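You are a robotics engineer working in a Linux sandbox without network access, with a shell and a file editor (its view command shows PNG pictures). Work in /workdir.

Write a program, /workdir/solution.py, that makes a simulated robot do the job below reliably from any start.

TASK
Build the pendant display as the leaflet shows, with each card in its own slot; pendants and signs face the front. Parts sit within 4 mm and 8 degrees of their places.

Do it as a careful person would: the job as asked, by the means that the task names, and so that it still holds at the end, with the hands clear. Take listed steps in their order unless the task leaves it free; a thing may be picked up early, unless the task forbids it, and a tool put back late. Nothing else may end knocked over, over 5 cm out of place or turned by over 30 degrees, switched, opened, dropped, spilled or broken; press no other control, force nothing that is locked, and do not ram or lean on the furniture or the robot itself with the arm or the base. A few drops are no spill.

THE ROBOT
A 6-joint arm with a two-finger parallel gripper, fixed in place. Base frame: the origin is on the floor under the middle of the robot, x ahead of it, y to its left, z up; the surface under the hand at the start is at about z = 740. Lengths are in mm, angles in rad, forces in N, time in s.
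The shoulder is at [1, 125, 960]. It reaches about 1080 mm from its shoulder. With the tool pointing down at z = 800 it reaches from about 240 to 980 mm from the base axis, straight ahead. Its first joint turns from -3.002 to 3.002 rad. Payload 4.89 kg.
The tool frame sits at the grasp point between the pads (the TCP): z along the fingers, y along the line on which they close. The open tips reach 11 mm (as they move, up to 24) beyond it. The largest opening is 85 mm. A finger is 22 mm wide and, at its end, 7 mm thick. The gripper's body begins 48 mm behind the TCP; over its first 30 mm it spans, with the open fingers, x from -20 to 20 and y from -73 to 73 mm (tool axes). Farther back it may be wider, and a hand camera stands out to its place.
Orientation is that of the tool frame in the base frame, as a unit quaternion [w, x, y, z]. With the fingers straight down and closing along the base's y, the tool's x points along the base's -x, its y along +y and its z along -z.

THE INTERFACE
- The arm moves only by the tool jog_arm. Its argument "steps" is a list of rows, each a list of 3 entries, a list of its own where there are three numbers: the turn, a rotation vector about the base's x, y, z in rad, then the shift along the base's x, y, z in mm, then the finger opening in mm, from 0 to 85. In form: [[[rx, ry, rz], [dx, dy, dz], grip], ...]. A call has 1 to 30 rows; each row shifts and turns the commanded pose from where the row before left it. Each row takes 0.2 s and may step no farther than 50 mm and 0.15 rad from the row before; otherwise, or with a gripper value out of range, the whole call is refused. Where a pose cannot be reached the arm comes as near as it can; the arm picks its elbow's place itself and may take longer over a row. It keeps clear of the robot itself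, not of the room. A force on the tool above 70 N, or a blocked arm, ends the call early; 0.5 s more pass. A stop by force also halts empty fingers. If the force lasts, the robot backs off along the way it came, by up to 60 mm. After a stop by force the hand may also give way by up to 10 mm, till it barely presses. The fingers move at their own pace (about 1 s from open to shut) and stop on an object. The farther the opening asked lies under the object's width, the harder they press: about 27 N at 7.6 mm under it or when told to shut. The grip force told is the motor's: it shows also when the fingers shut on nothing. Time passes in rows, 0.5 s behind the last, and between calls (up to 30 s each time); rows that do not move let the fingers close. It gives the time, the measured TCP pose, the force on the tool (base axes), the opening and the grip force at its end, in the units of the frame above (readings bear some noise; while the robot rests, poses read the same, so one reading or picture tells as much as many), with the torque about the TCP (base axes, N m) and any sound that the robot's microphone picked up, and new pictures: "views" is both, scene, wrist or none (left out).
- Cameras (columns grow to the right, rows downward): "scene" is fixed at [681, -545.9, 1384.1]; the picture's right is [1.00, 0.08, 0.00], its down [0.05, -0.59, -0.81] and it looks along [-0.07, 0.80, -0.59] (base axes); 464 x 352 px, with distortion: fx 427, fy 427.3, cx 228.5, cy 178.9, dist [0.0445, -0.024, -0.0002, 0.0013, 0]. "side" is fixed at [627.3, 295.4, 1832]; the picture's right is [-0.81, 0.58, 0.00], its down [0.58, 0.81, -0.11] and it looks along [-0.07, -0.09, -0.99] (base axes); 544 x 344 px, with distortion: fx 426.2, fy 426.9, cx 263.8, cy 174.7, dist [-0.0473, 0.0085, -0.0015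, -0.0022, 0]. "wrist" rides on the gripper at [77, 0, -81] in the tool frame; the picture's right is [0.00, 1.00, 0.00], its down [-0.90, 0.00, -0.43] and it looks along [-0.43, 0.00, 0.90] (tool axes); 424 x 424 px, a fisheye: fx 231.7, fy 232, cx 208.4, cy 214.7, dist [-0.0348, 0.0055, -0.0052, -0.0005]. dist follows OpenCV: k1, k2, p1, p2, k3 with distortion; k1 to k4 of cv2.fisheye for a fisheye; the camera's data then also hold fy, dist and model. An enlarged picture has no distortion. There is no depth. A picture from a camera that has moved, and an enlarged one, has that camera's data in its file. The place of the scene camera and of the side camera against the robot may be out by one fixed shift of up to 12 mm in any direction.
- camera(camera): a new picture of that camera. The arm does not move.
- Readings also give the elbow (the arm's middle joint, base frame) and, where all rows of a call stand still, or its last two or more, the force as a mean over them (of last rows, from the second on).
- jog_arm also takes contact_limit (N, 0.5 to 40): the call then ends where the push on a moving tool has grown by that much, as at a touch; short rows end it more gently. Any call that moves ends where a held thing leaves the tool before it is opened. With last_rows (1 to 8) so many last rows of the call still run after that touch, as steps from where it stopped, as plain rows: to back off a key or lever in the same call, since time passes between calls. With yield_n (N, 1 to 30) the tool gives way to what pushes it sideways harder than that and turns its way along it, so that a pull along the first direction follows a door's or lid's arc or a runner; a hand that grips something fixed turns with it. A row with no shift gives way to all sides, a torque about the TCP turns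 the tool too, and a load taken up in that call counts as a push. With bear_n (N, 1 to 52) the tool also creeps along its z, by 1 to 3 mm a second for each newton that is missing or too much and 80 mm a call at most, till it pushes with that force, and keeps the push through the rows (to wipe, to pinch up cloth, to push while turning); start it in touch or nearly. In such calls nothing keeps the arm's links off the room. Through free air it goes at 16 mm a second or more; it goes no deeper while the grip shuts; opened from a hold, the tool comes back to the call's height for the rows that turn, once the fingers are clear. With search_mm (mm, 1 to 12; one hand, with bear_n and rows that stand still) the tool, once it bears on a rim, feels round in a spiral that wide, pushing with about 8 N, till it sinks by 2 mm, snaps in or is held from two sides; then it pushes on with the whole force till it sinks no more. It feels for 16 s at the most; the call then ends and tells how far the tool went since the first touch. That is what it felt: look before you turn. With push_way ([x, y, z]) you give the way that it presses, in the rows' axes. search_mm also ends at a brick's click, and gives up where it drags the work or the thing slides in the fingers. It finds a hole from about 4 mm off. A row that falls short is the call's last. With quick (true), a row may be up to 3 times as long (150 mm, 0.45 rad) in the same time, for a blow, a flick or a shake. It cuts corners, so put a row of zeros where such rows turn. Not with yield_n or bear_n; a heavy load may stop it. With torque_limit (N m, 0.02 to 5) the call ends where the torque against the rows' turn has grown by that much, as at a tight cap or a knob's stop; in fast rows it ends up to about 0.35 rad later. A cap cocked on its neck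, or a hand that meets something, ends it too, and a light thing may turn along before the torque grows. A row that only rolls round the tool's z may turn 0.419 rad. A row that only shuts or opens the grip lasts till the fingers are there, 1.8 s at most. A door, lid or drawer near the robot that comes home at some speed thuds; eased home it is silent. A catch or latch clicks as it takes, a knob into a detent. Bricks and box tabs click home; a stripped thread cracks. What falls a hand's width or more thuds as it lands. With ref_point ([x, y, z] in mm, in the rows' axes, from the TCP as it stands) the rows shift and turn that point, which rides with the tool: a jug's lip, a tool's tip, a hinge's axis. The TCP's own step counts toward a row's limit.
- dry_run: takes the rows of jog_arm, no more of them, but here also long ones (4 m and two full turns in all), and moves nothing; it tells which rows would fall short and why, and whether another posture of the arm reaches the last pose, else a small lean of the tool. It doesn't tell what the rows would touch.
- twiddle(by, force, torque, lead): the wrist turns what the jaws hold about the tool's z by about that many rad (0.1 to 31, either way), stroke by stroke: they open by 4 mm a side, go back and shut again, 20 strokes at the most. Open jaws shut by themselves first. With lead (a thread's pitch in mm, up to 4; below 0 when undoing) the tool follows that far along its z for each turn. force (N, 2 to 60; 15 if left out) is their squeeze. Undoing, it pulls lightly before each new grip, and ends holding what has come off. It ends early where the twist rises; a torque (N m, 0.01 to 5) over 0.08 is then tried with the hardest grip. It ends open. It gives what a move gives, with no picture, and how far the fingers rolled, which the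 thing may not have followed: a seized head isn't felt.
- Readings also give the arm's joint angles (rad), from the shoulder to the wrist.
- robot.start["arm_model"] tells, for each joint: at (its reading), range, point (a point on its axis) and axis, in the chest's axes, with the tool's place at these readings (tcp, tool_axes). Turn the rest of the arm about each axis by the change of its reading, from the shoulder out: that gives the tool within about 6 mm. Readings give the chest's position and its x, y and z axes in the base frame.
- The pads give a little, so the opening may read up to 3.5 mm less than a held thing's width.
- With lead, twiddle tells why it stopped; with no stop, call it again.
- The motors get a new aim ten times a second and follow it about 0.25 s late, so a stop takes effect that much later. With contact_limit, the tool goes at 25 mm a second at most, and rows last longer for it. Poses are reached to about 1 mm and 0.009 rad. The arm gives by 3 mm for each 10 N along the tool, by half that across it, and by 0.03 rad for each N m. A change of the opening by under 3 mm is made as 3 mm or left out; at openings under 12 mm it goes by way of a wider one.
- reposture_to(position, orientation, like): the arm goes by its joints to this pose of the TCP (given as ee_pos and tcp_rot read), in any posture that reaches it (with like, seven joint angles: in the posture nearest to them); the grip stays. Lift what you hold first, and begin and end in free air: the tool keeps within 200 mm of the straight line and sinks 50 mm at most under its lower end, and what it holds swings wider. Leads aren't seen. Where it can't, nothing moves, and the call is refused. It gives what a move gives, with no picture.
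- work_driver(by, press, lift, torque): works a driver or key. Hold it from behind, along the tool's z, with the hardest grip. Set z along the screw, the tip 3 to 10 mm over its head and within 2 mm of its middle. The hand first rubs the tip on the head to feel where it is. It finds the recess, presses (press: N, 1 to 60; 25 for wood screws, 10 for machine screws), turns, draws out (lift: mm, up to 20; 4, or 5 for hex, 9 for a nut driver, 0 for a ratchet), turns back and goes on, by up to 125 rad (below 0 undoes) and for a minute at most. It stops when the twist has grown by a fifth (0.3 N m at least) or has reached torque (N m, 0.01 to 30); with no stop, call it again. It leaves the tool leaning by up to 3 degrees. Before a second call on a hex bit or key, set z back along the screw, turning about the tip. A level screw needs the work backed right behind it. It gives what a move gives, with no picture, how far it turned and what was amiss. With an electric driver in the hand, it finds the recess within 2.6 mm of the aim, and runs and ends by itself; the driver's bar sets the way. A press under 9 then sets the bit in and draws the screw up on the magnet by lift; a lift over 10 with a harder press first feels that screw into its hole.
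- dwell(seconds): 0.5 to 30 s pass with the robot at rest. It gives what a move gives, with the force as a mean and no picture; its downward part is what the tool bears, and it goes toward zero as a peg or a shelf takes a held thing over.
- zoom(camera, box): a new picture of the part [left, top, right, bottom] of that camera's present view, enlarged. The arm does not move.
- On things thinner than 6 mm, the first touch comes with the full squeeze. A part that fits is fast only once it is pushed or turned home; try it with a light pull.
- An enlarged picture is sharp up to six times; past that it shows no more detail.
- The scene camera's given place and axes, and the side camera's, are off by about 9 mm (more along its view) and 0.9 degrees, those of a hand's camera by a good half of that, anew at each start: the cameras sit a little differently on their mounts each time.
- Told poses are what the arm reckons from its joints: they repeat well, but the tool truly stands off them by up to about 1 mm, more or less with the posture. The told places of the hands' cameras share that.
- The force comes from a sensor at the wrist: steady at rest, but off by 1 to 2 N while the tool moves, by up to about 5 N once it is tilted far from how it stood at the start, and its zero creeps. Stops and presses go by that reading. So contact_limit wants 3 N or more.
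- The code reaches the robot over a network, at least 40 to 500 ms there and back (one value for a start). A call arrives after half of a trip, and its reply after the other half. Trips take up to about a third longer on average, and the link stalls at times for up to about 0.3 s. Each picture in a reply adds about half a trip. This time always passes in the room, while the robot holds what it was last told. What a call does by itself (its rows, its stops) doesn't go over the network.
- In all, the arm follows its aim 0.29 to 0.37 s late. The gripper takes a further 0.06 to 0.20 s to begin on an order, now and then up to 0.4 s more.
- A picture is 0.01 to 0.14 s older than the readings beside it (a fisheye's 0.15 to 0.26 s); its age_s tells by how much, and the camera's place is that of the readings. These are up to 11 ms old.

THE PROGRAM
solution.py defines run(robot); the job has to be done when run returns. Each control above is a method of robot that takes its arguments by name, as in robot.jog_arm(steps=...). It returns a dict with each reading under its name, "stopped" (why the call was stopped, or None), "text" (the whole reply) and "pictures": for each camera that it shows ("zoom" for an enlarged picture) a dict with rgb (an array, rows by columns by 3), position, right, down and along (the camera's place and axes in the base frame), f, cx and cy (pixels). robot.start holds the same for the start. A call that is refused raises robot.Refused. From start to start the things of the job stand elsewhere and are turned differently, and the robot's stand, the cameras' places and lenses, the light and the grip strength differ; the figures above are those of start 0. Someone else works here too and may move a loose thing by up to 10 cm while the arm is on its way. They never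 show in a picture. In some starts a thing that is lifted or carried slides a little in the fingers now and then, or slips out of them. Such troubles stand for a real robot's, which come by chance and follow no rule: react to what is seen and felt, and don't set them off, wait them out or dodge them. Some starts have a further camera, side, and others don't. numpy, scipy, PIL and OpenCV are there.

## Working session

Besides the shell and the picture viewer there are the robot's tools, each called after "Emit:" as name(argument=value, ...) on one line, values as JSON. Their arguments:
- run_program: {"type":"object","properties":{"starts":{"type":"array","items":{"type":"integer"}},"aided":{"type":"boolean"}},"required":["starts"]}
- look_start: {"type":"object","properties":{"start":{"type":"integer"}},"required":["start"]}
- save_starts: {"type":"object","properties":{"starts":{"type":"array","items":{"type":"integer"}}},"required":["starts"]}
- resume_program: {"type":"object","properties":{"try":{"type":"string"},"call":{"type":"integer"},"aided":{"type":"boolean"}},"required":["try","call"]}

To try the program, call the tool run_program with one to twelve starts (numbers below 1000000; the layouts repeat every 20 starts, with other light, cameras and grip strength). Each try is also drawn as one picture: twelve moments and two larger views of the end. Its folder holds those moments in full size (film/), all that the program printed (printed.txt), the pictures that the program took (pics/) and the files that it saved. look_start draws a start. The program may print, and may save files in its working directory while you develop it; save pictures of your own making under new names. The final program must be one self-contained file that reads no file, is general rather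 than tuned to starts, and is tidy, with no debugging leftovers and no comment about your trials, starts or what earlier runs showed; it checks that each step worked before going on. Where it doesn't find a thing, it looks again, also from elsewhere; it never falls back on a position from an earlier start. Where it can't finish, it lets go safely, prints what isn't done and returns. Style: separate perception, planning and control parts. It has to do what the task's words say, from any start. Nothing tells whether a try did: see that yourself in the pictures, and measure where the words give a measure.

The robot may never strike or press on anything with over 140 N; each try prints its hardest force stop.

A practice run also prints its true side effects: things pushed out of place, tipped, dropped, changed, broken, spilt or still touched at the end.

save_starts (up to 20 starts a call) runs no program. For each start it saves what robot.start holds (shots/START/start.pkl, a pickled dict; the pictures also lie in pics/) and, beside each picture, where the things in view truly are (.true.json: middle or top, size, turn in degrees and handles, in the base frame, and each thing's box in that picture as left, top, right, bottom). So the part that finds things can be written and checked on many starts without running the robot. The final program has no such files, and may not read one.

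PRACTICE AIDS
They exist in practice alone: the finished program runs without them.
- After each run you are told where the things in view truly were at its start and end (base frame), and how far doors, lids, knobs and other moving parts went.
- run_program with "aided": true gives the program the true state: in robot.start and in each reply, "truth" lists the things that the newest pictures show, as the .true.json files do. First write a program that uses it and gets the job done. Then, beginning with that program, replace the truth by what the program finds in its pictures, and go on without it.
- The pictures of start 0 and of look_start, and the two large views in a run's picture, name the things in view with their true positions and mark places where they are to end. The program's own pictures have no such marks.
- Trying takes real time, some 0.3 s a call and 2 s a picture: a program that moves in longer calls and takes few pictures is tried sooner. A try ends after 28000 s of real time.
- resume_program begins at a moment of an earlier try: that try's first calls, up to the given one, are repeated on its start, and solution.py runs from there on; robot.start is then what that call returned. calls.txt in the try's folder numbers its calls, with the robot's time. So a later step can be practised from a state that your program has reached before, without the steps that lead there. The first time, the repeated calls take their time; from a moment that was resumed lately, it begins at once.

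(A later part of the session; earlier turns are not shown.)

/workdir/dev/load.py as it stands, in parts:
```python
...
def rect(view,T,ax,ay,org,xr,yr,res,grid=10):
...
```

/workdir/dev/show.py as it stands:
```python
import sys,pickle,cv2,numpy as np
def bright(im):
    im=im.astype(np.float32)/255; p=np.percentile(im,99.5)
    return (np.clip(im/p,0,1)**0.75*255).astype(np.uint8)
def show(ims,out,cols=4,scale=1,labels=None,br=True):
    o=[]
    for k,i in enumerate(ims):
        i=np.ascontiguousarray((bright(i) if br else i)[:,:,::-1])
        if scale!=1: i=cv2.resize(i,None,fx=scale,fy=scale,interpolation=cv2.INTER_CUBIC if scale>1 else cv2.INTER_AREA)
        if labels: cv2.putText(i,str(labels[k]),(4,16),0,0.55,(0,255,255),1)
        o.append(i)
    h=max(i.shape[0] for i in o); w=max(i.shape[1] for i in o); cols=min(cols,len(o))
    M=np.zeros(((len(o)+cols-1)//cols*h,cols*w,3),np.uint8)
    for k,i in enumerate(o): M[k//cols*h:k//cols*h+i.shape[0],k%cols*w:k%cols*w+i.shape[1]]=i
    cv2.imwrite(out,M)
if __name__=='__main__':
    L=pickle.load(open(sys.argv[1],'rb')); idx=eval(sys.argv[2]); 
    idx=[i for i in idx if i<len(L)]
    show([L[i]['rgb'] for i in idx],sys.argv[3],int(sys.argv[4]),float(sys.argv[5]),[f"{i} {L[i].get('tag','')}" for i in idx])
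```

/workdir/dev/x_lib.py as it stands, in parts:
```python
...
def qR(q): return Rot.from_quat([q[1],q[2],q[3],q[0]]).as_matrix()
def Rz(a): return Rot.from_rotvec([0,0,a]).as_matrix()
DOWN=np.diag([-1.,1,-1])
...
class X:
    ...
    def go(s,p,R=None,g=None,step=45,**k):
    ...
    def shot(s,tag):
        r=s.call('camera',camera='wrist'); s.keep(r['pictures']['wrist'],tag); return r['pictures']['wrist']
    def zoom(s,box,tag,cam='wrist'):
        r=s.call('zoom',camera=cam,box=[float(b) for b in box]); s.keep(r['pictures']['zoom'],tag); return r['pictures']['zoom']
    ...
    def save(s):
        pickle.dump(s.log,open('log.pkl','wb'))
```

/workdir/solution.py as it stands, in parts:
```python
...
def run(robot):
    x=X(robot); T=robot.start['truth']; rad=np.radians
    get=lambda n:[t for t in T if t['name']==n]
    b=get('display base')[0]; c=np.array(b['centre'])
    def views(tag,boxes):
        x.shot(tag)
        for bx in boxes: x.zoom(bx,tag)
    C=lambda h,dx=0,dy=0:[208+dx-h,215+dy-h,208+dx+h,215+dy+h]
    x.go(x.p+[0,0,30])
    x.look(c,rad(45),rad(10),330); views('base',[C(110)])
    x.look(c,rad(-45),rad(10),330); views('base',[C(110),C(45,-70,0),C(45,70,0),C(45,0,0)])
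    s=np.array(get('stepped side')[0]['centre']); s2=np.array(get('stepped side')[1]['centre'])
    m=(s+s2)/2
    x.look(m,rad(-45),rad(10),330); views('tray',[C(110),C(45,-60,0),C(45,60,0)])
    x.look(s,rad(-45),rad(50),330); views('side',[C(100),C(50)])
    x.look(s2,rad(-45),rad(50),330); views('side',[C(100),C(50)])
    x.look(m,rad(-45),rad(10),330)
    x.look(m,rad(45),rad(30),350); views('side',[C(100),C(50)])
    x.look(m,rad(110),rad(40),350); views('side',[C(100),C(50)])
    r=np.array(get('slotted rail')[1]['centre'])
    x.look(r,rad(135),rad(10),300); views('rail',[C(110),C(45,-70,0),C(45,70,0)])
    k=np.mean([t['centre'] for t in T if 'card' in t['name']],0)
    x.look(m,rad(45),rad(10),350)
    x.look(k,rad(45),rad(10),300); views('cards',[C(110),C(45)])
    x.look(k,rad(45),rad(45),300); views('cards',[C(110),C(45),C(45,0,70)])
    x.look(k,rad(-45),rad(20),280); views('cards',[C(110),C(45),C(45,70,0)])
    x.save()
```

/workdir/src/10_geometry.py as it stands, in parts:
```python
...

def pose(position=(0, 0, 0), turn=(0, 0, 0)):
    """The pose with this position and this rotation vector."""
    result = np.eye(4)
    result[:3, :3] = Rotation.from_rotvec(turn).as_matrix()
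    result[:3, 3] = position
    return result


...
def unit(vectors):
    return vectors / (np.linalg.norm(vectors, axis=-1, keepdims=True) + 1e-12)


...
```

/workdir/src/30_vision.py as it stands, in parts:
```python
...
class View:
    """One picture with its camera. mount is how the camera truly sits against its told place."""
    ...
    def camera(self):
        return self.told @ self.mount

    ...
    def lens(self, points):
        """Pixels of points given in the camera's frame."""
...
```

View /workdir/tmp/a.png

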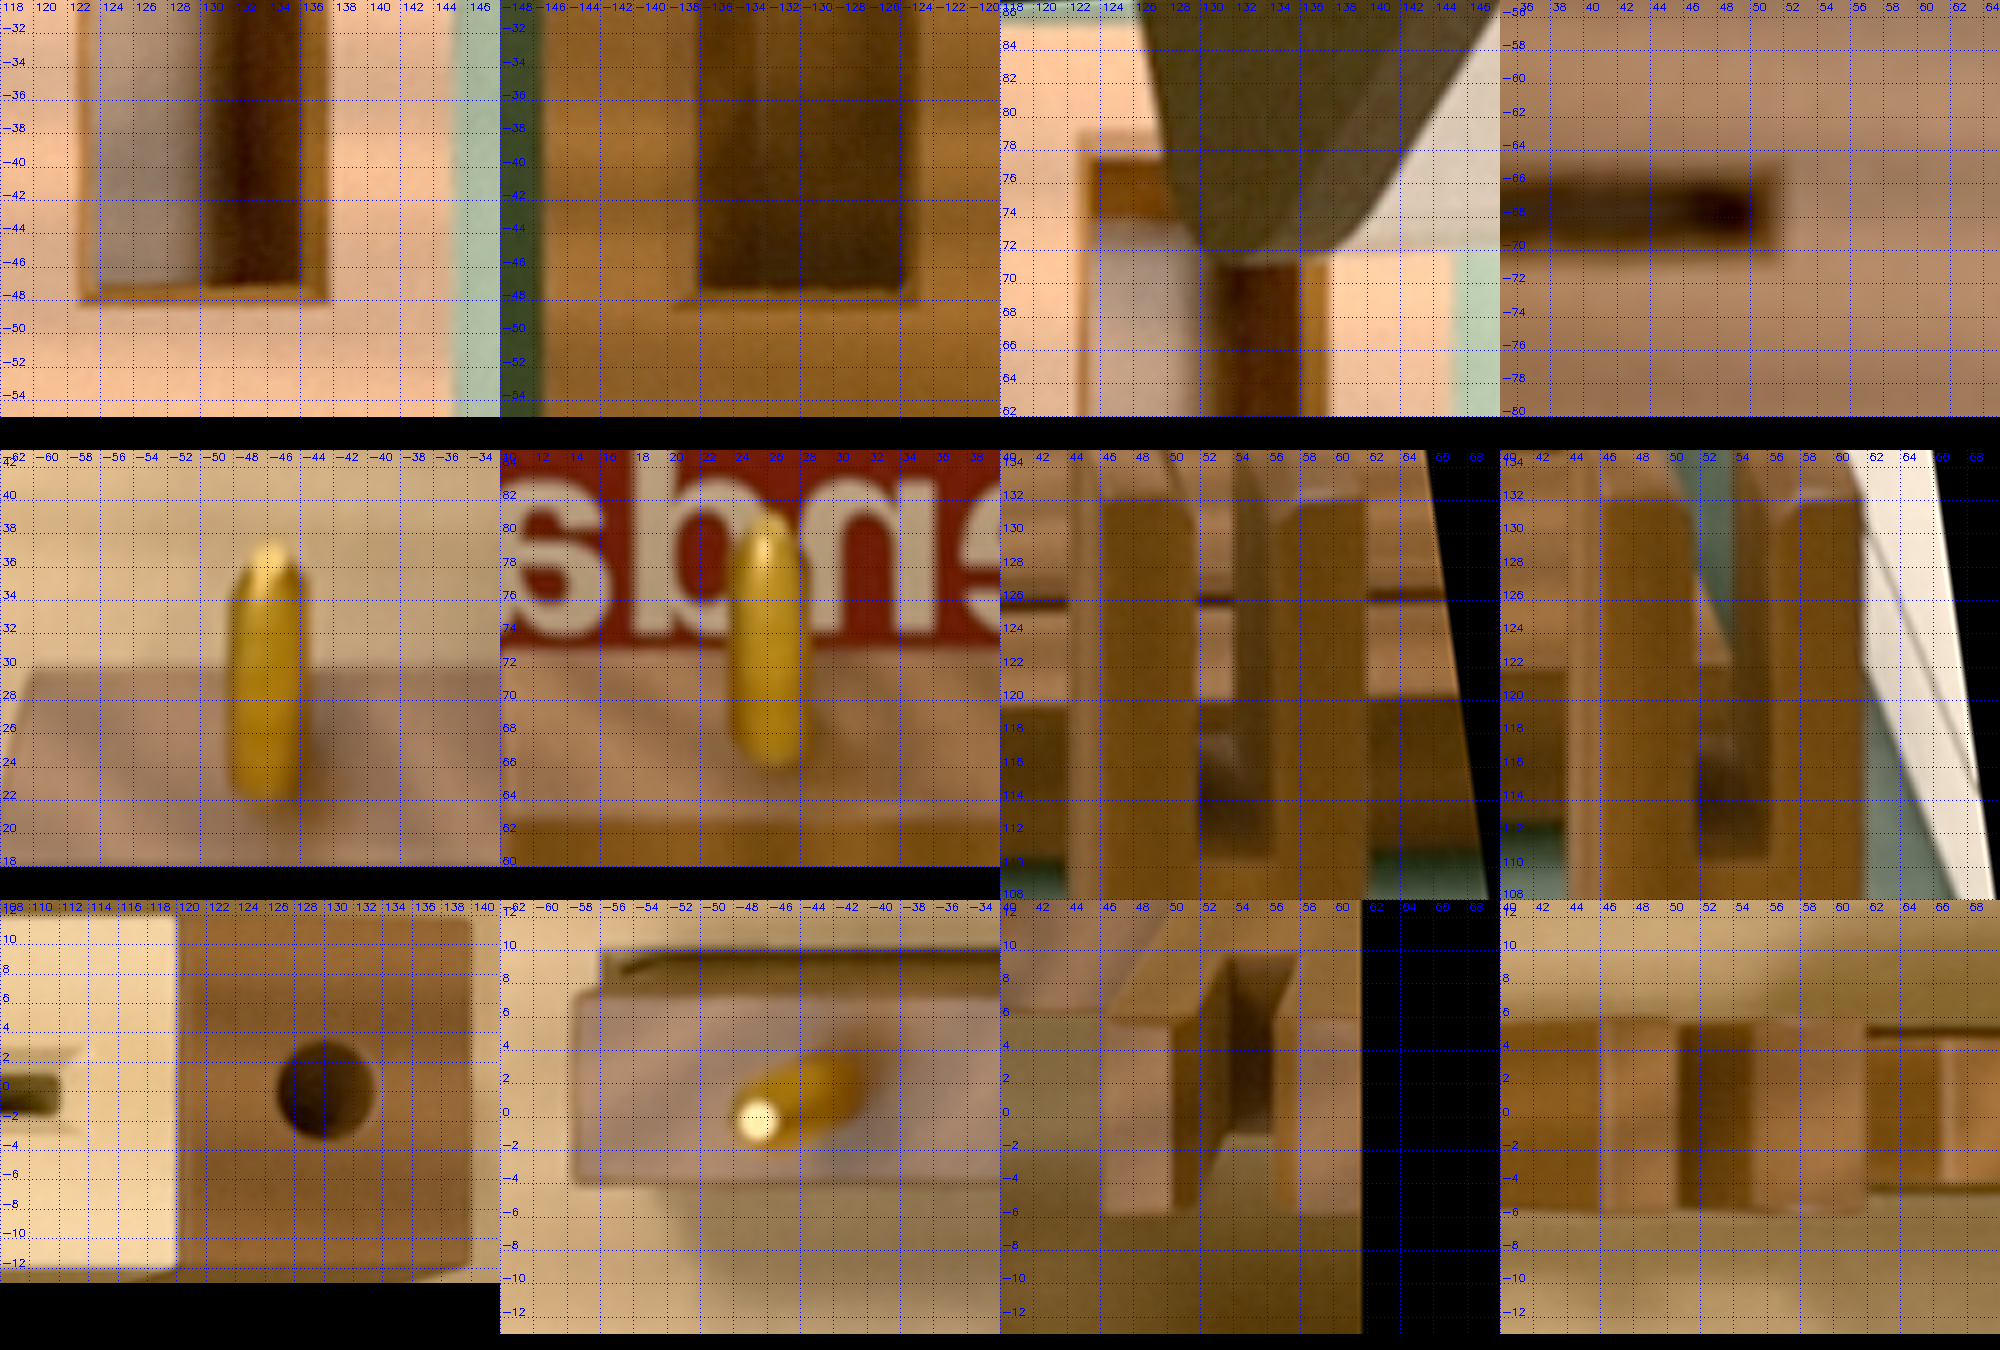

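View /workdir/tmp/b.png

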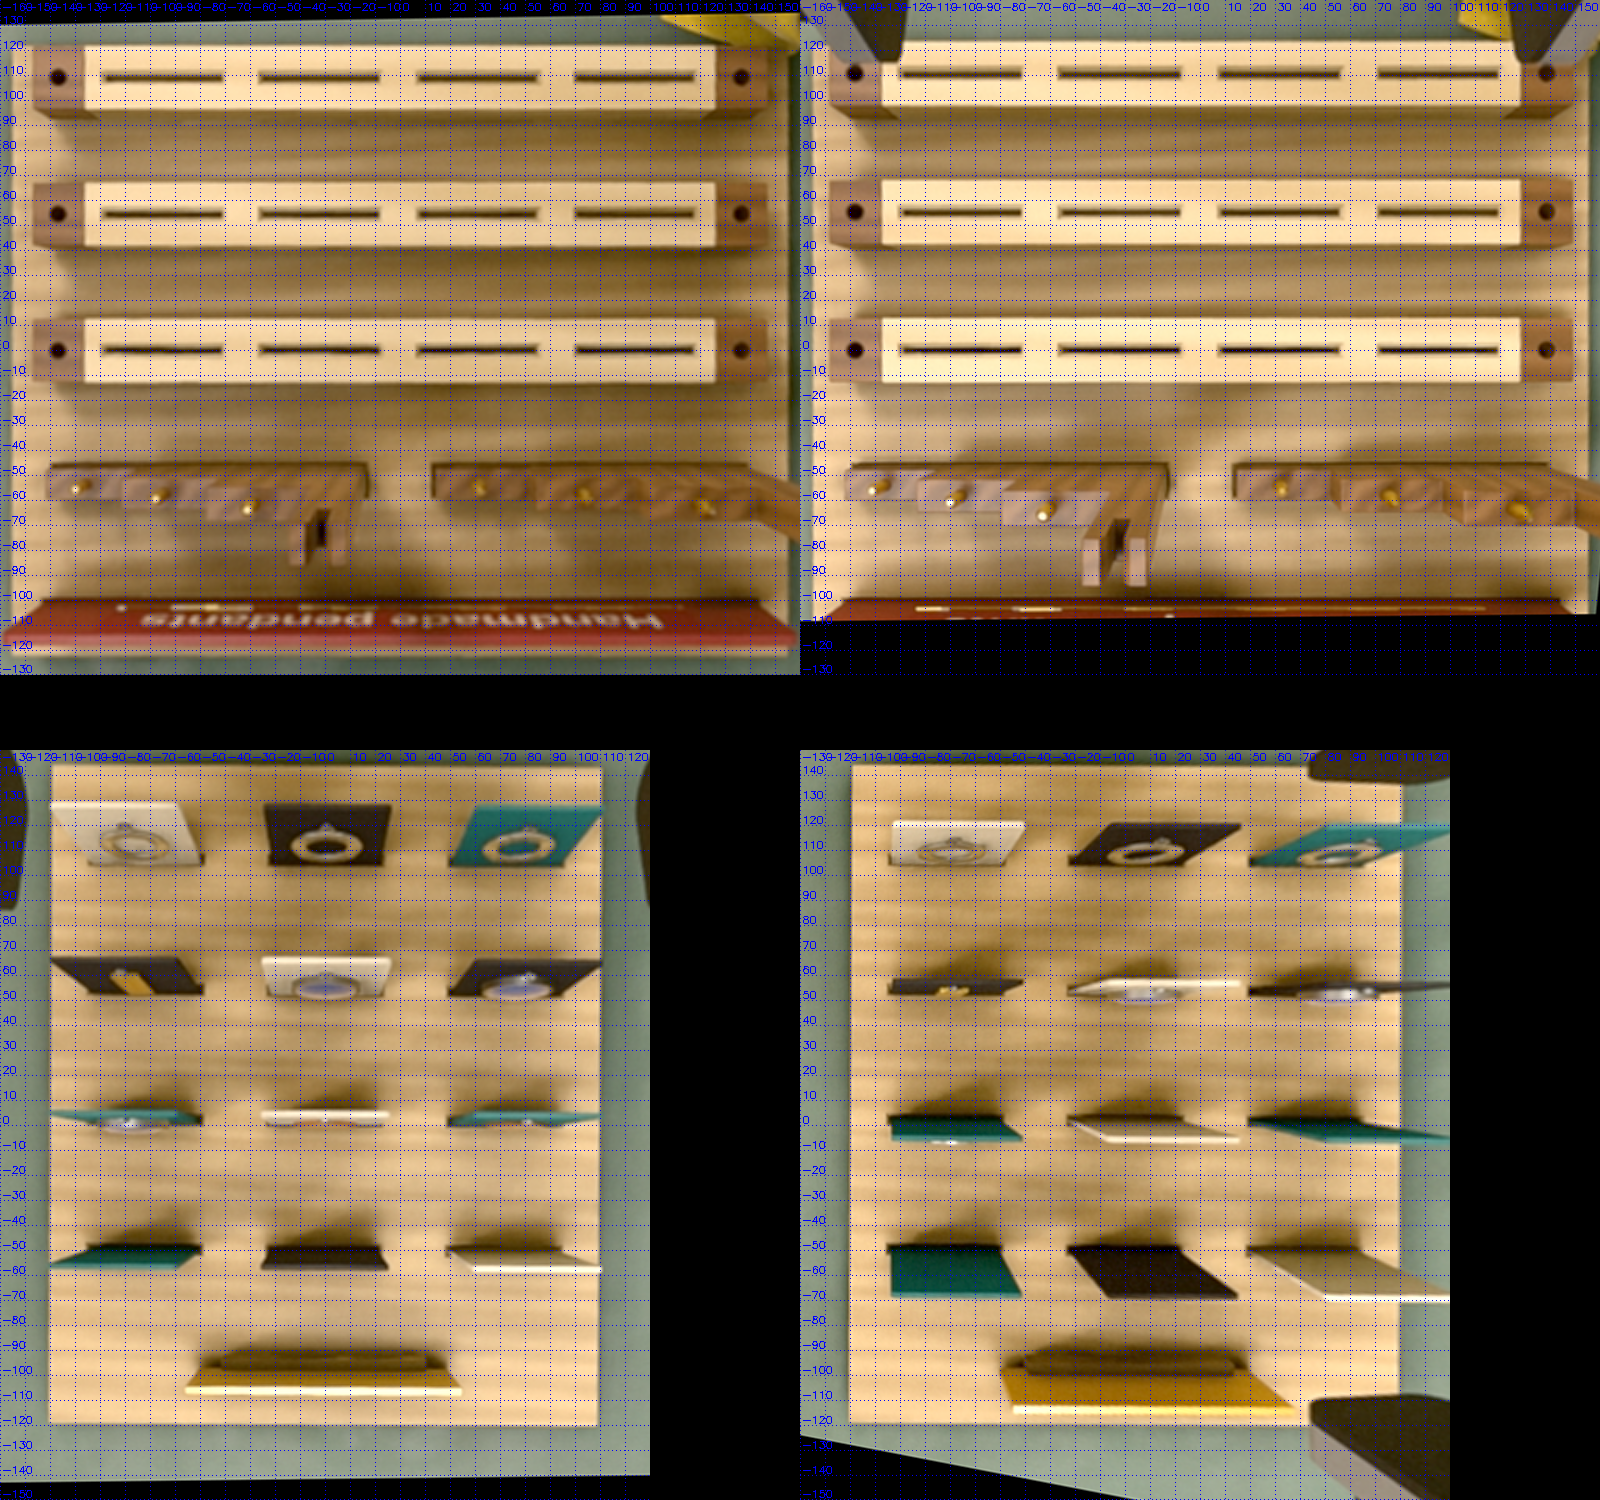

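```bash
cd /workdir; cat dev/x_lib.py > solution.py; cat >> solution.py <<'E'
def run(robot):
    np.set_printoptions(precision=4,suppress=True)
    x=X(robot); T=robot.start['truth']; rad=np.radians
    get=lambda n:[t for t in T if t['name']==n]
    b=get('display base')[0]; c=np.array(b['centre'])
    R=Rz(rad(-45))@DOWN
    def rep(r,tag=''):
        print(tag,np.round(r['ee_pos']-x.p,2),np.round(Rot.from_matrix(qR(r['tcp_rot'])@x.R.T).as_rotvec(),4),r['force'],r['opening'],r['time'])
    x.go([c[0],c[1],1000],R)
    x.go([c[0],c[1],850],R)
    Z=[[0,0,0],[0,0,0],85]
    for i in range(3): rep(robot.jog_arm(steps=[Z]),'zero')
    r=robot.dwell(seconds=1); rep(r,'dwell'); print(r['text'])
    for d in ([0.3,0,0],[0.3,0,0],[0.3,0,0],[-0.3,0,0],[-0.3,0,0],[0,0.5,0],[0,-0.5,0],[0,0,0.5],[0,0,-0.5],[3,0,0],[-3,0,0],[0,0,-20],[0,0,20]):
        x.p=x.p+d; rep(robot.jog_arm(steps=[[[0,0,0],d,85],Z,Z]),str(d))
    for w in ([0,0,.003],[0,0,.003],[0,0,-.003],[0,0,-.003],[.003,0,0],[-.003,0,0],[0,.003,0],[0,-.003,0]):
        x.R=Rot.from_rotvec(w).as_matrix()@x.R; rep(robot.jog_arm(steps=[[w,[0,0,0],85],Z,Z]),str(w))
    r=robot.dry_run(steps=[[[0,0,3],[0,0,0],85]]); print(r)
    r=robot.dry_run(steps=[[[0,0,-6],[0,0,0],85]]); print(r)
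    r=robot.dry_run(steps=[[[0,0,0],[600,0,0],85]]); print(r)
    x.go([c[0],c[1],1000],R)
    sc=robot.start['pictures']['scene']
    def scz(h):
        q=np.array([sc['right'],sc['down'],sc['along']])@(x.p+[0,0,h]-sc['position']); u=sc['cx']+sc['f']*q[0]/q[2]; v=sc['cy']+sc['f']*q[1]/q[2]
        x.zoom([u-70,v-53,u+70,v+53],'scene',cam='scene')
    a=np.arctan2(c[1]-sc['position'][1],c[0]-sc['position'][0])
    x.go([c[0],c[1],930],Rz(a)@DOWN)
    for g in (85,50,30,12,0):
        r=x.go(x.p,g=g); r=x.go(x.p,g=g); print(g,r['opening'],r['gripper_force'],r['text'] if g==0 else '')
        scz(70); x.shot('g%d'%g); x.zoom([108,215,308,415],'g%d'%g)
    x.go(x.p,Rz(a-np.pi/2)@DOWN); x.go(x.p); scz(70); scz(190)
    r=robot.camera(camera='wrist'); print(r['text'],list(r))
    x.save()
E
```

```text
(no output)
```

Emit:
run_program(starts=[12], aided=true)

```text
start 12: the program ran to its end; ended at 67 s after 62 calls; force stops 0; side effects: none; picture: runs/004_start12/film.png
truly, at the start (base frame, mm): display base middle [561.0, 327.0, 749.0], turned -137.0 degrees; stepped side middle [322.0, 433.0, 810.0], turned -45.0 degrees; stepped side middle [430.0, 540.0, 810.0], turned -45.0 degrees; slotted rail middle [266.0, 597.0, 767.0], turned 45.0 degrees; slotted rail middle [303.0, 560.0, 767.0], turned 45.0 degrees; slotted rail middle [339.0, 523.0, 767.0], turned 45.0 degrees; header sign middle [412.0, 451.0, 773.0], turned -135.0 degrees; brass nameplate middle [683.0, 32.0, 773.0], turned -45.0 degrees; round pendant card middle [789.0, 137.0, 775.0], turned -45.0 degrees; bar pendant card middle [766.0, 13.0, 775.0], turned -45.0 degrees; ring pendant card middle [776.0, 225.0, 775.0], turned -45.0 degrees; diamond pendant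 card middle [753.0, 101.0, 775.0], turned -45.0 degrees; bar pendant card middle [665.0, 116.0, 775.0], turned -45.0 degrees; ring pendant card middle [877.0, 123.0, 775.0], turned -45.0 degrees; diamond pendant card middle [803.0, 50.0, 775.0], turned -45.0 degrees; round pendant card middle [702.0, 152.0, 775.0], turned -45.0 degrees
truly, at the end (base frame, mm): display base middle [561.0, 327.0, 749.0], turned -137.0 degrees; stepped side middle [322.0, 433.0, 810.0], turned -45.0 degrees; stepped side middle [430.0, 540.0, 810.0], turned -45.0 degrees; slotted rail middle [266.0, 597.0, 767.0], turned 45.0 degrees; slotted rail middle [303.0, 560.0, 767.0], turned 45.0 degrees; slotted rail middle [339.0, 523.0, 767.0], turned 45.0 degrees; header sign middle [412.0, 451.0, 773.0], turned -135.0 degrees; brass nameplate middle [683.0, 32.0, 773.0], turned -45.0 degrees; round pendant card middle [789.0, 137.0, 775.0], turned -45.0 degrees; bar pendant card middle [766.0, 13.0, 775.0], turned -45.0 degrees; ring pendant card middle [776.0, 225.0, 775.0], turned -45.0 degrees; diamond pendant card middle [753.0, 101.0, 775.0], turned -45.0 degrees; bar pendant card middle [665.0, 116.0, 775.0], turned -45.0 degrees; ring pendant card middle [877.0, 123.0, 775.0], turned -45.0 degrees; diamond pendant card middle [803.0, 50.0, 775.0], turned -45.0 degrees; round pendant card middle [702.0, 152.0, 775.0], turned -45.0 degrees
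': 3, 'foot_top_z': [744.0, 806.0]}, {'name': 'round pendant card', 'centre': [702.0, 152.0, 775.0], 'size': [44.0, 5.0, 62.0], 'yaw': -45.0, 'tilt': 3, 'foot_top_z': [744.0, 806.0]}], 'pictures': {}}
go [ 561.  327. 1000.] -> [561.0, 327.1, 999.9] [ 0.0026  0.0011 -0.0005] [0.351, 0.267, 0.0, 1.637, 1.904, 1.567, 1.138] 40.4
go [561. 327. 930.] -> [560.9, 327.2, 930.0] [-0.0015 -0.0013  0.0007] [0.353, 0.335, 0.0, 1.74, 2.077, 1.571, -1.121] 44.6
go [561. 327. 930.] -> [560.9, 327.2, 930.2] [-0.0015 -0.0013 -0.0021] [0.353, 0.335, 0.0, 1.74, 2.077, 1.571, -1.117] 45.6
go [561. 327. 930.] -> [560.9, 327.2, 930.2] [-0.0015 -0.0013 -0.0021] [0.353, 0.335, 0.0, 1.74, 2.077, 1.571, -1.117] 46.6
85 85.1 0.0 
go [561. 327. 930.] -> [561.0, 327.2, 930.2] [-0.0015 -0.0013 -0.0021] [0.353, 0.335, 0.0, 1.74, 2.077, 1.571, -1.117] 49.2
go [561. 327. 930.] -> [560.9, 327.2, 930.2] [-0.0015 -0.0013 -0.0021] [0.353, 0.335, 0.0, 1.74, 2.077, 1.571, -1.117] 50.3
50 50.6 0.1 
go [561. 327. 930.] -> [560.9, 327.2, 930.2] [-0.0015 -0.0013 -0.0021] [0.353, 0.335, 0.0, 1.74, 2.077, 1.571, -1.117] 52.7
go [561. 327. 930.] -> [560.9, 327.2, 930.2] [-0.0015 -0.0013 -0.0021] [0.353, 0.335, 0.0, 1.74, 2.077, 1.571, -1.117] 53.7
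30 30.4 0.1 
go [561. 327. 930.] -> [560.9, 327.2, 930.2] [-0.0015 -0.0013 -0.0021] [0.353, 0.335, 0.0, 1.74, 2.077, 1.571, -1.117] 56.0
go [561. 327. 930.] -> [560.9, 327.2, 930.2] [-0.0015 -0.0013 -0.0021] [0.353, 0.335, 0.0, 1.74, 2.077, 1.571, -1.117] 57.1
12 12.5 0.0 
go [561. 327. 930.] -> [560.9, 327.2, 930.2] [-0.0015 -0.0013 -0.0021] [0.353, 0.335, 0.0, 1.74, 2.077, 1.571, -1.117] 59.4
go [561. 327. 930.] -> [560.9, 327.2, 930.2] [-0.0015 -0.0013 -0.0021] [0.353, 0.335, 0.0, 1.74, 2.077, 1.571, -1.117] 60.4
0 0.0 31.4 time: 60.4
ee_pos: [560.9, 327.2, 930.2]
tcp_rot: [0.0, -0.671, 0.742, -0.001]
force: [0.3, -0.1, 0.5]
mean force: [0.22, -0.14, 0.61]
torque: [0.02, 0.05, 0.0]
opening: 0.0
gripper_force: 31.4
joint angles: [0.353, 0.335, 0.0, 1.74, 2.077, 1.571, -1.117]
elbow: [188.1, 55.0, 1360.8]
joints allow a turn about the tool's z of: [4.189, -1.92]
chest position: [0.1, 0.0, 960.0]
chest axes: [[1.0, 0.0, 0.0], [0.0, 1.0, 0.0], [0.0, 0.0, 1.0]]
go [561. 327. 930.] -> [560.9, 327.3, 930.3] [-0.002   0.0001 -0.0037] [0.354, 0.335, 0.0, 1.738, 2.073, 1.573, 0.457] 64.5
go [561. 327. 930.] -> [560.9, 327.2, 930.4] [-0.002   0.0001 -0.0037] [0.354, 0.335, 0.0, 1.738, 2.073, 1.573, 0.456] 65.6
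taken ['stopped', 'text', 'taken', 'truth', 'pictures']
```

```bash
cd /workdir; cut -c1-330 runs/004_start12/printed.txt | head -42; python3 dev/show.py runs/004_start12/log.pkl "[0,3,6,9,12,15,16,1,2,7,8,10,11,13,14]" tmp/a.png 4 1
```

```text
go [ 561.  327. 1000.] -> [561.0, 327.8, 999.8] [-0.0018  0.0008 -0.0005] [0.354, 0.269, 0.0, 1.634, 1.901, 1.571, 1.14] 2.0
go [561. 327. 850.] -> [560.4, 327.3, 850.3] [ 0.0034  0.0029 -0.0005] [0.353, 0.443, 0.0, 1.824, 2.267, 1.567, 1.138] 3.6
zero [-0.7  0.2  0.7] [ 0.0026  0.0011 -0.0005] [0.3, 0.1, 0.8] 85.1 4.6
zero [-0.7  0.2  0.7] [ 0.0026  0.0011 -0.0005] [-0.1, 0.0, 0.6] 85.1 5.7
zero [-0.7  0.3  0.7] [ 0.0026  0.0011 -0.0005] [0.0, 0.0, 0.6] 85.1 6.6
dwell [-0.7  0.3  0.7] [ 0.0026  0.0011 -0.0005] [0.2, 0.2, 0.9] 85.1 8.3
time: 8.3
ee_pos: [560.3, 327.3, 850.7]
tcp_rot: [-0.001, 0.383, 0.924, 0.001]
force: [0.2, 0.2, 0.9]
mean force: [0.09, 0.04, 0.67]
torque: [-0.04, 0.03, 0.03]
opening: 85.1
gripper_force: 0.1
joint angles: [0.353, 0.442, 0.0, 1.826, 2.267, 1.567, 1.138]
elbow: [228.0, 69.0, 1343.8]
chest position: [0.1, 0.0, 960.0]
chest axes: [[1.0, 0.0, 0.0], [0.0, 1.0, 0.0], [0.0, 0.0, 1.0]]
[0.3, 0, 0] [0.1 0.2 0.4] [ 0.0026  0.0011 -0.0005] [0.3, 0.2, 0.5] 85.1 9.8
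[0.3, 0, 0] [-0.3  0.2  0.4] [ 0.0026  0.0011 -0.0005] [0.3, 0.1, 0.5] 85.1 11.2
[0.3, 0, 0] [-0.6  0.2  0.4] [ 0.0026  0.0011 -0.0005] [0.1, 0.2, 0.6] 85.1 12.7
[-0.3, 0, 0] [-0.3  0.2  0.4] [ 0.0026  0.0011 -0.0005] [0.2, 0.1, 0.8] 85.1 14.0
[-0.3, 0, 0] [0.  0.2 0.4] [ 0.0026  0.0011 -0.0005] [0.1, 0.1, 0.6] 85.1 15.5
[0, 0.5, 0] [ 0.  -0.3  0.4] [ 0.0026  0.0011 -0.0005] [0.2, 0.3, 0.4] 85.1 16.9
[0, -0.5, 0] [0.  0.2 0.4] [ 0.0026  0.0011 -0.0005] [0.2, -0.1, 0.7] 85.1 18.4
[0, 0, 0.5] [ 0.   0.2 -0.1] [ 0.0026  0.0011 -0.0005] [0.4, 0.1, 0.6] 85.1 19.7
[0, 0, -0.5] [0.  0.2 0.4] [ 0.0026  0.0011 -0.0005] [-0.1, -0.1, 0.2] 85.1 21.1
[3, 0, 0] [-0.2 -0.1  0.5] [ 0.0026  0.0011 -0.0005] [0.2, 0.2, -0.2] 85.1 22.5
[-3, 0, 0] [-0.2  0.1  0.6] [ 0.0026  0.0011 -0.0005] [0.4, 0.1, -0.5] 85.1 23.9
[0, 0, -20] [-0.1  0.3  0. ] [ 0.0026  0.0011 -0.0005] [0.2, 0.5, 0.1] 85.1 25.3
[0, 0, 20] [-0.1  0.3 -0.2] [ 0.0026  0.0011 -0.0005] [0.4, 0.2, 0.0] 85.1 26.7
[0, 0, 0.003] [-0.1  0.3 -0.2] [ 0.0026  0.0011 -0.0035] [0.0, 0.3, -0.1] 85.1 28.1
[0, 0, 0.003] [-0.1  0.3 -0.2] [0.0026 0.0011 0.0024] [0.4, 0.1, -0.2] 85.1 29.6
[0, 0, -0.003] [-0.1  0.3 -0.2] [0.0026 0.0011 0.0054] [0.6, 0.1, -0.3] 85.1 31.0
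[0, 0, -0.003] [-0.1  0.3 -0.2] [ 0.0045  0.0003 -0.0005] [0.3, 0.0, -0.2] 85.1 32.4
[0.003, 0, 0] [-0.1  0.3 -0.2] [ 0.0015  0.0003 -0.0005] [0.3, 0.0, 0.0] 85.1 33.9
[-0.003, 0, 0] [-0.1  0.3 -0.2] [ 0.0045  0.0003 -0.0005] [0.2, -0.2, -0.2] 85.1 35.3
[0, 0.003, 0] [-0.1  0.3 -0.2] [ 0.0045 -0.0027 -0.0005] [0.1, 0.1, 0.1] 85.1 36.8
[0, -0.003, 0] [-0.1  0.3 -0.2] [ 0.0045  0.0003 -0.0005] [0.1, 0.4, -0.3] 85.1 38.1
{'stopped': None, 'text': 'every row is in reach', 'every row is in reach': '', 'truth': [{'name': 'display base', 'centre': [561.0, 327.0, 749.0], 'size': [290.0, 170.0, 18.0], 'yaw': -137.0, 'tilt': 0, 'foot_top_z': [740.0, 758.0]}, {'name': 'stepped side', 'centre': [322.0, 433.0, 810.0], 'size': [12.0, 124.0, 132.0], 'yaw': 
{'stopped': None, 'text': 'would fall short: row 1 (row 1: joint 6 at its end (1 is at the shoulder); short by 2.0 mm and 4.067 rad; another posture of the arm reaches the last pose)', 'would fall short': 'row 1 (row 1: joint 6 at its end (1 is at the shoulder); short by 2.0 mm and 4.067 rad; another posture of the arm reaches t
{'stopped': None, 'text': 'would fall short: row 1 (row 1: joint 3 at its end (1 is at the shoulder); short by 245.0 mm and 0.0 rad; no clear posture reaches the last pose from here)', 'would fall short': 'row 1 (row 1: joint 3 at its end (1 is at the shoulder); short by 245.0 mm and 0.0 rad; no clear posture reaches the last po
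```

View /workdir/tmp/a.png

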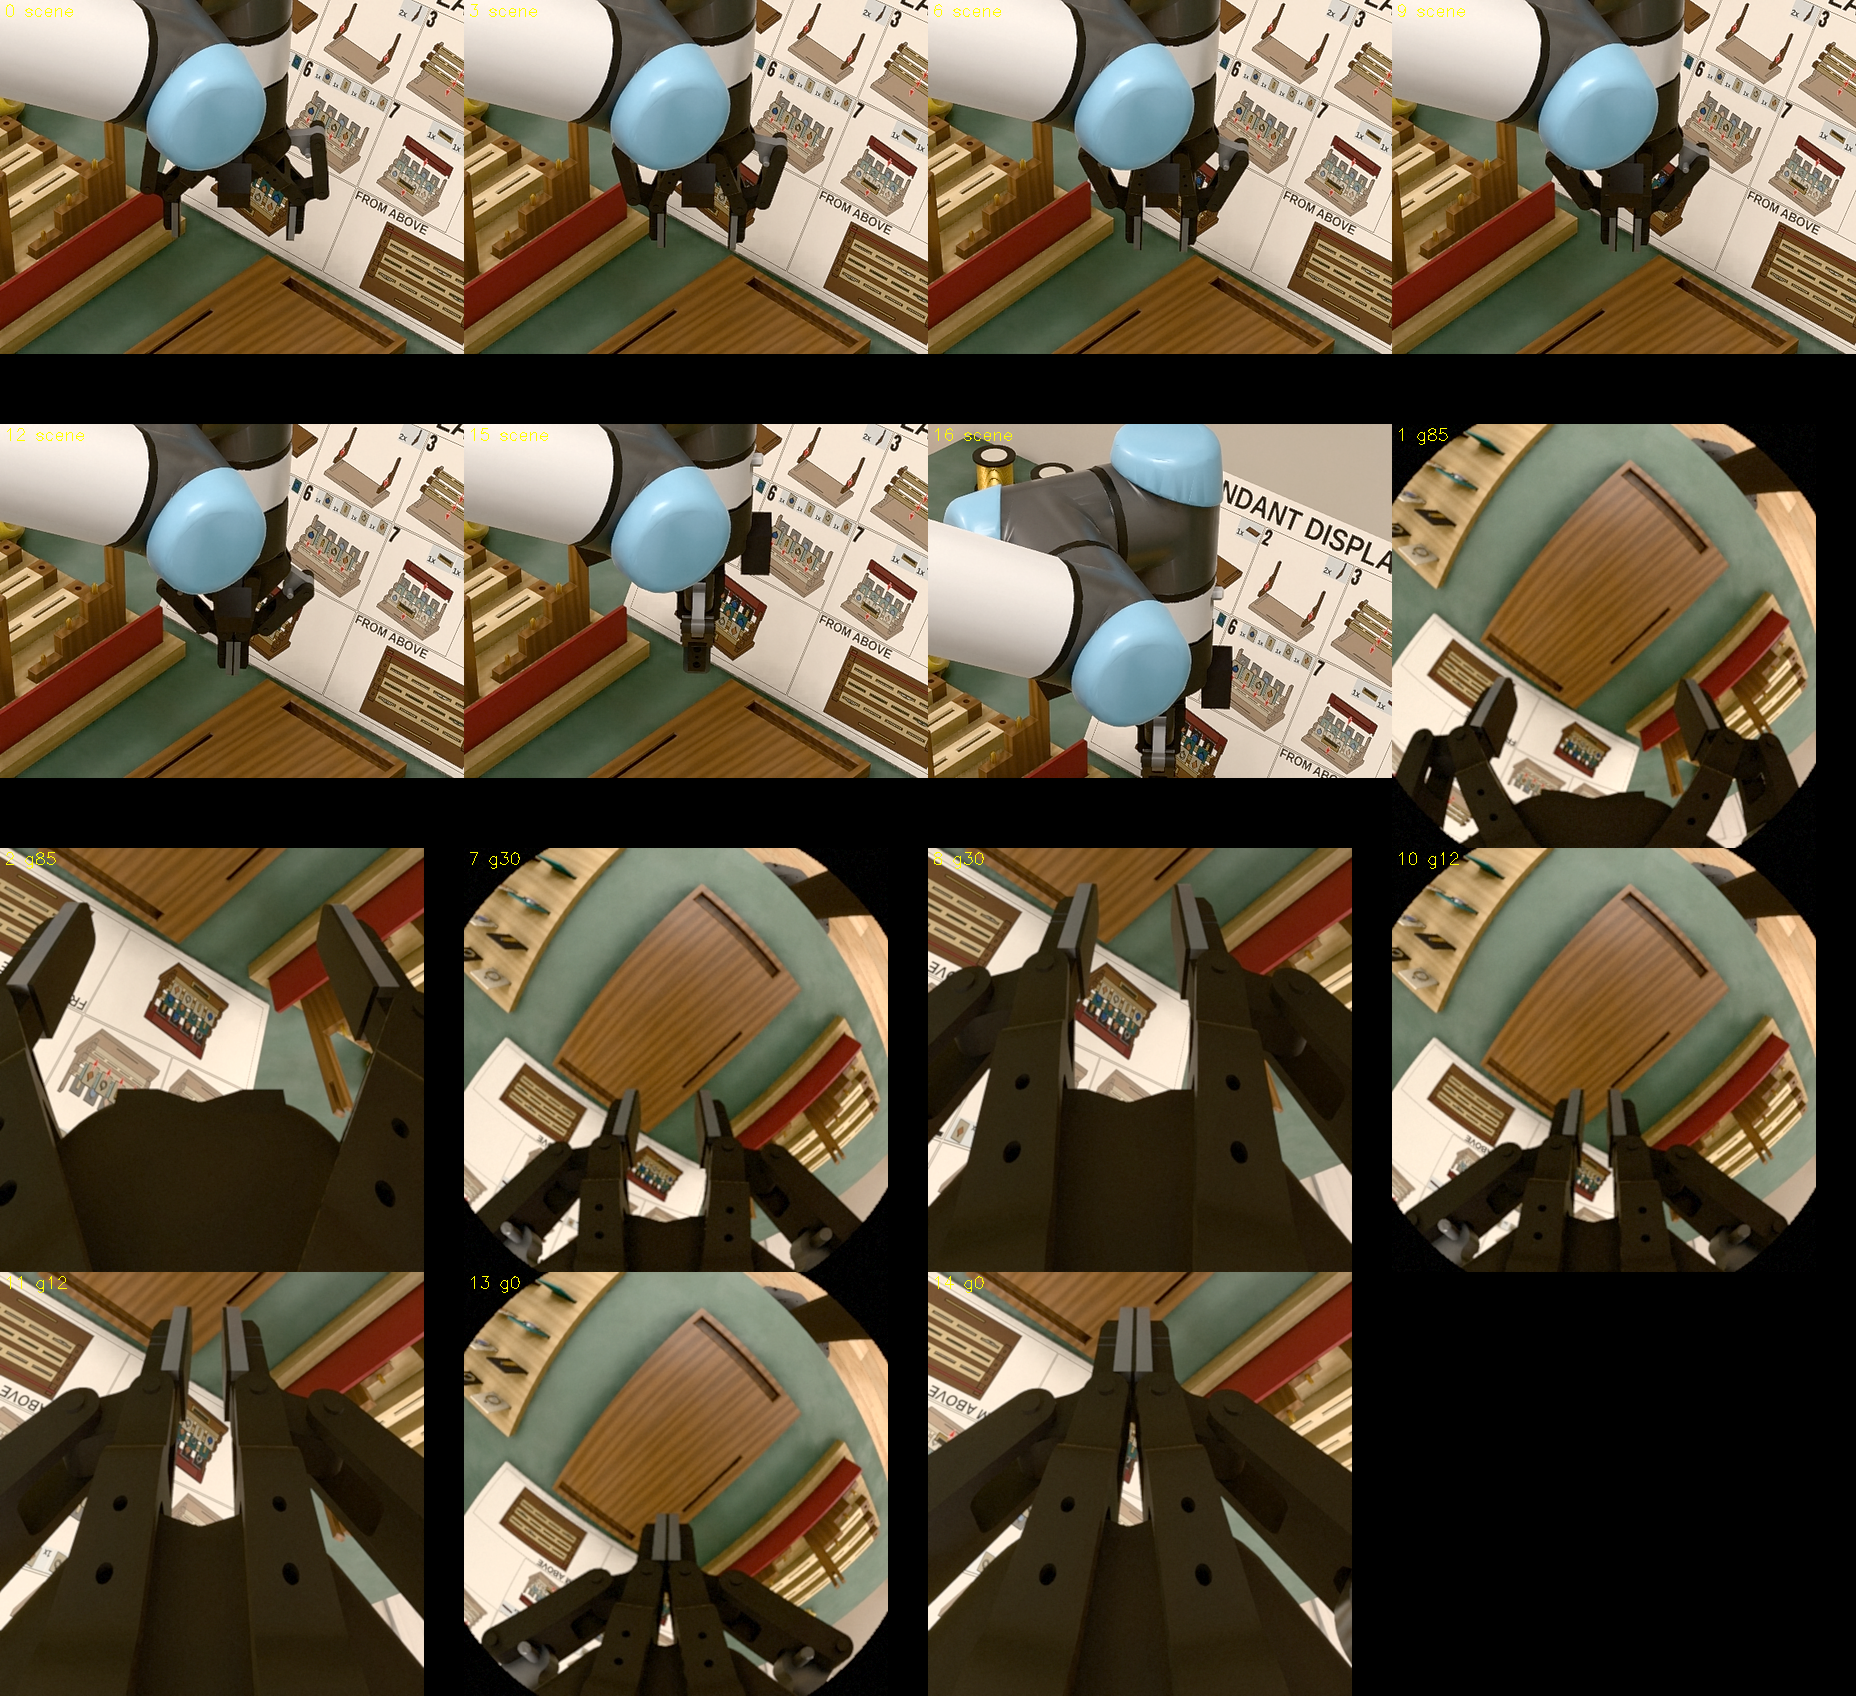

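```bash
cd /workdir; cat > tmp/t5.py <<'E'
exec(open('dev/load.py').read())
L3=pickle.load(open('runs/003_start12/log.pkl','rb')); L=pickle.load(open('runs/004_start12/log.pkl','rb'))
ms,ps,M=pickle.load(open('tmp/cal3.pkl','rb'))
V3=[View(p,m,85) for p,m in zip(L3,ms)]; V=[View(p,M,85) for p in L]
X,Y,Z=np.eye(3)
for v in V: v.rgb=np.minimum(v.rgb*2.5,255)
ims=[rect(V[11],V[11].tool,Y,Z,(11,0,0),(-70,70),(-75,30),0.2,5),rect(V[10],V[10].tool,Y,Z,(11,0,0),(-70,70),(-75,30),0.2,5),rect(V[14],V[14].tool,Y,Z,(11,0,0),(-15,15),(8,30),0.043,2)]
K=pose((753+0.8,101+1.1,740),(0,0,-45*DEG))
ims+=[rect(V3[32],K@pose((0,1.2,4),(-3*DEG,0,0)),X,Z,(0,-1.2,0),(-35,35),(10,68),0.11,5),rect(V3[31],K@pose((0,-98,17)),X,Z,(0,-1.5,0),(-70,70),(-10,45),0.2,5),rect(V3[36],K@pose((0,2,4)),X,Y,(0,0,62),(-35,35),(-15,15),0.1,2)]
show(ims,'tmp/a.png',3,br=False)
# leaflet corners by triangulation of the scene and the side camera
st=pickle.load(open('shots/0/start.pkl','rb'))
v=View(st['pictures']['scene'])
def ray(v,uv):
    from scipy.optimize import least_squares
    r=least_squares(lambda a:v.lens(np.r_[a,1]*100)-uv,[0,0]); return v.camera[:3,3],v.camera[:3,:3]@np.r_[r.x,1]
P=[]
for uv in ((717/3,417/3),(1087/3,637/3),(1225/3,547/3)):
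    o,d=ray(v,uv); P.append(o+d*(741-o[2])/d[2]); print(P[-1])
e=unit(P[1]-P[0]); print(np.linalg.norm(P[1]-P[0]),np.degrees(np.arctan2(e[1],e[0])))
for uv,p in (((851/3,111/3),P[0]),((1290/3,263/3),P[1])):
    o,d=ray(v,uv); q=o+d*((p-o)@e)/(d@e); print(q,np.linalg.norm(q-p),np.degrees(np.arcsin((q-p)[2]/np.linalg.norm(q-p))))
E
time python3 tmp/t5.py
```

```text
[622.638 522.36  741.   ]
[924.257 221.773 741.   ]
[1056.947  347.713  741.   ]
425.8248640963653 -44.90176124005619
[ 733.584  633.686 1001.949] 304.62621041335336 58.939332156486486
[1033.607  331.497 1000.434] 302.1634729448605 59.15847476921233
real	0m1.317s
user	0m1.023s
sys	0m0.394s
```

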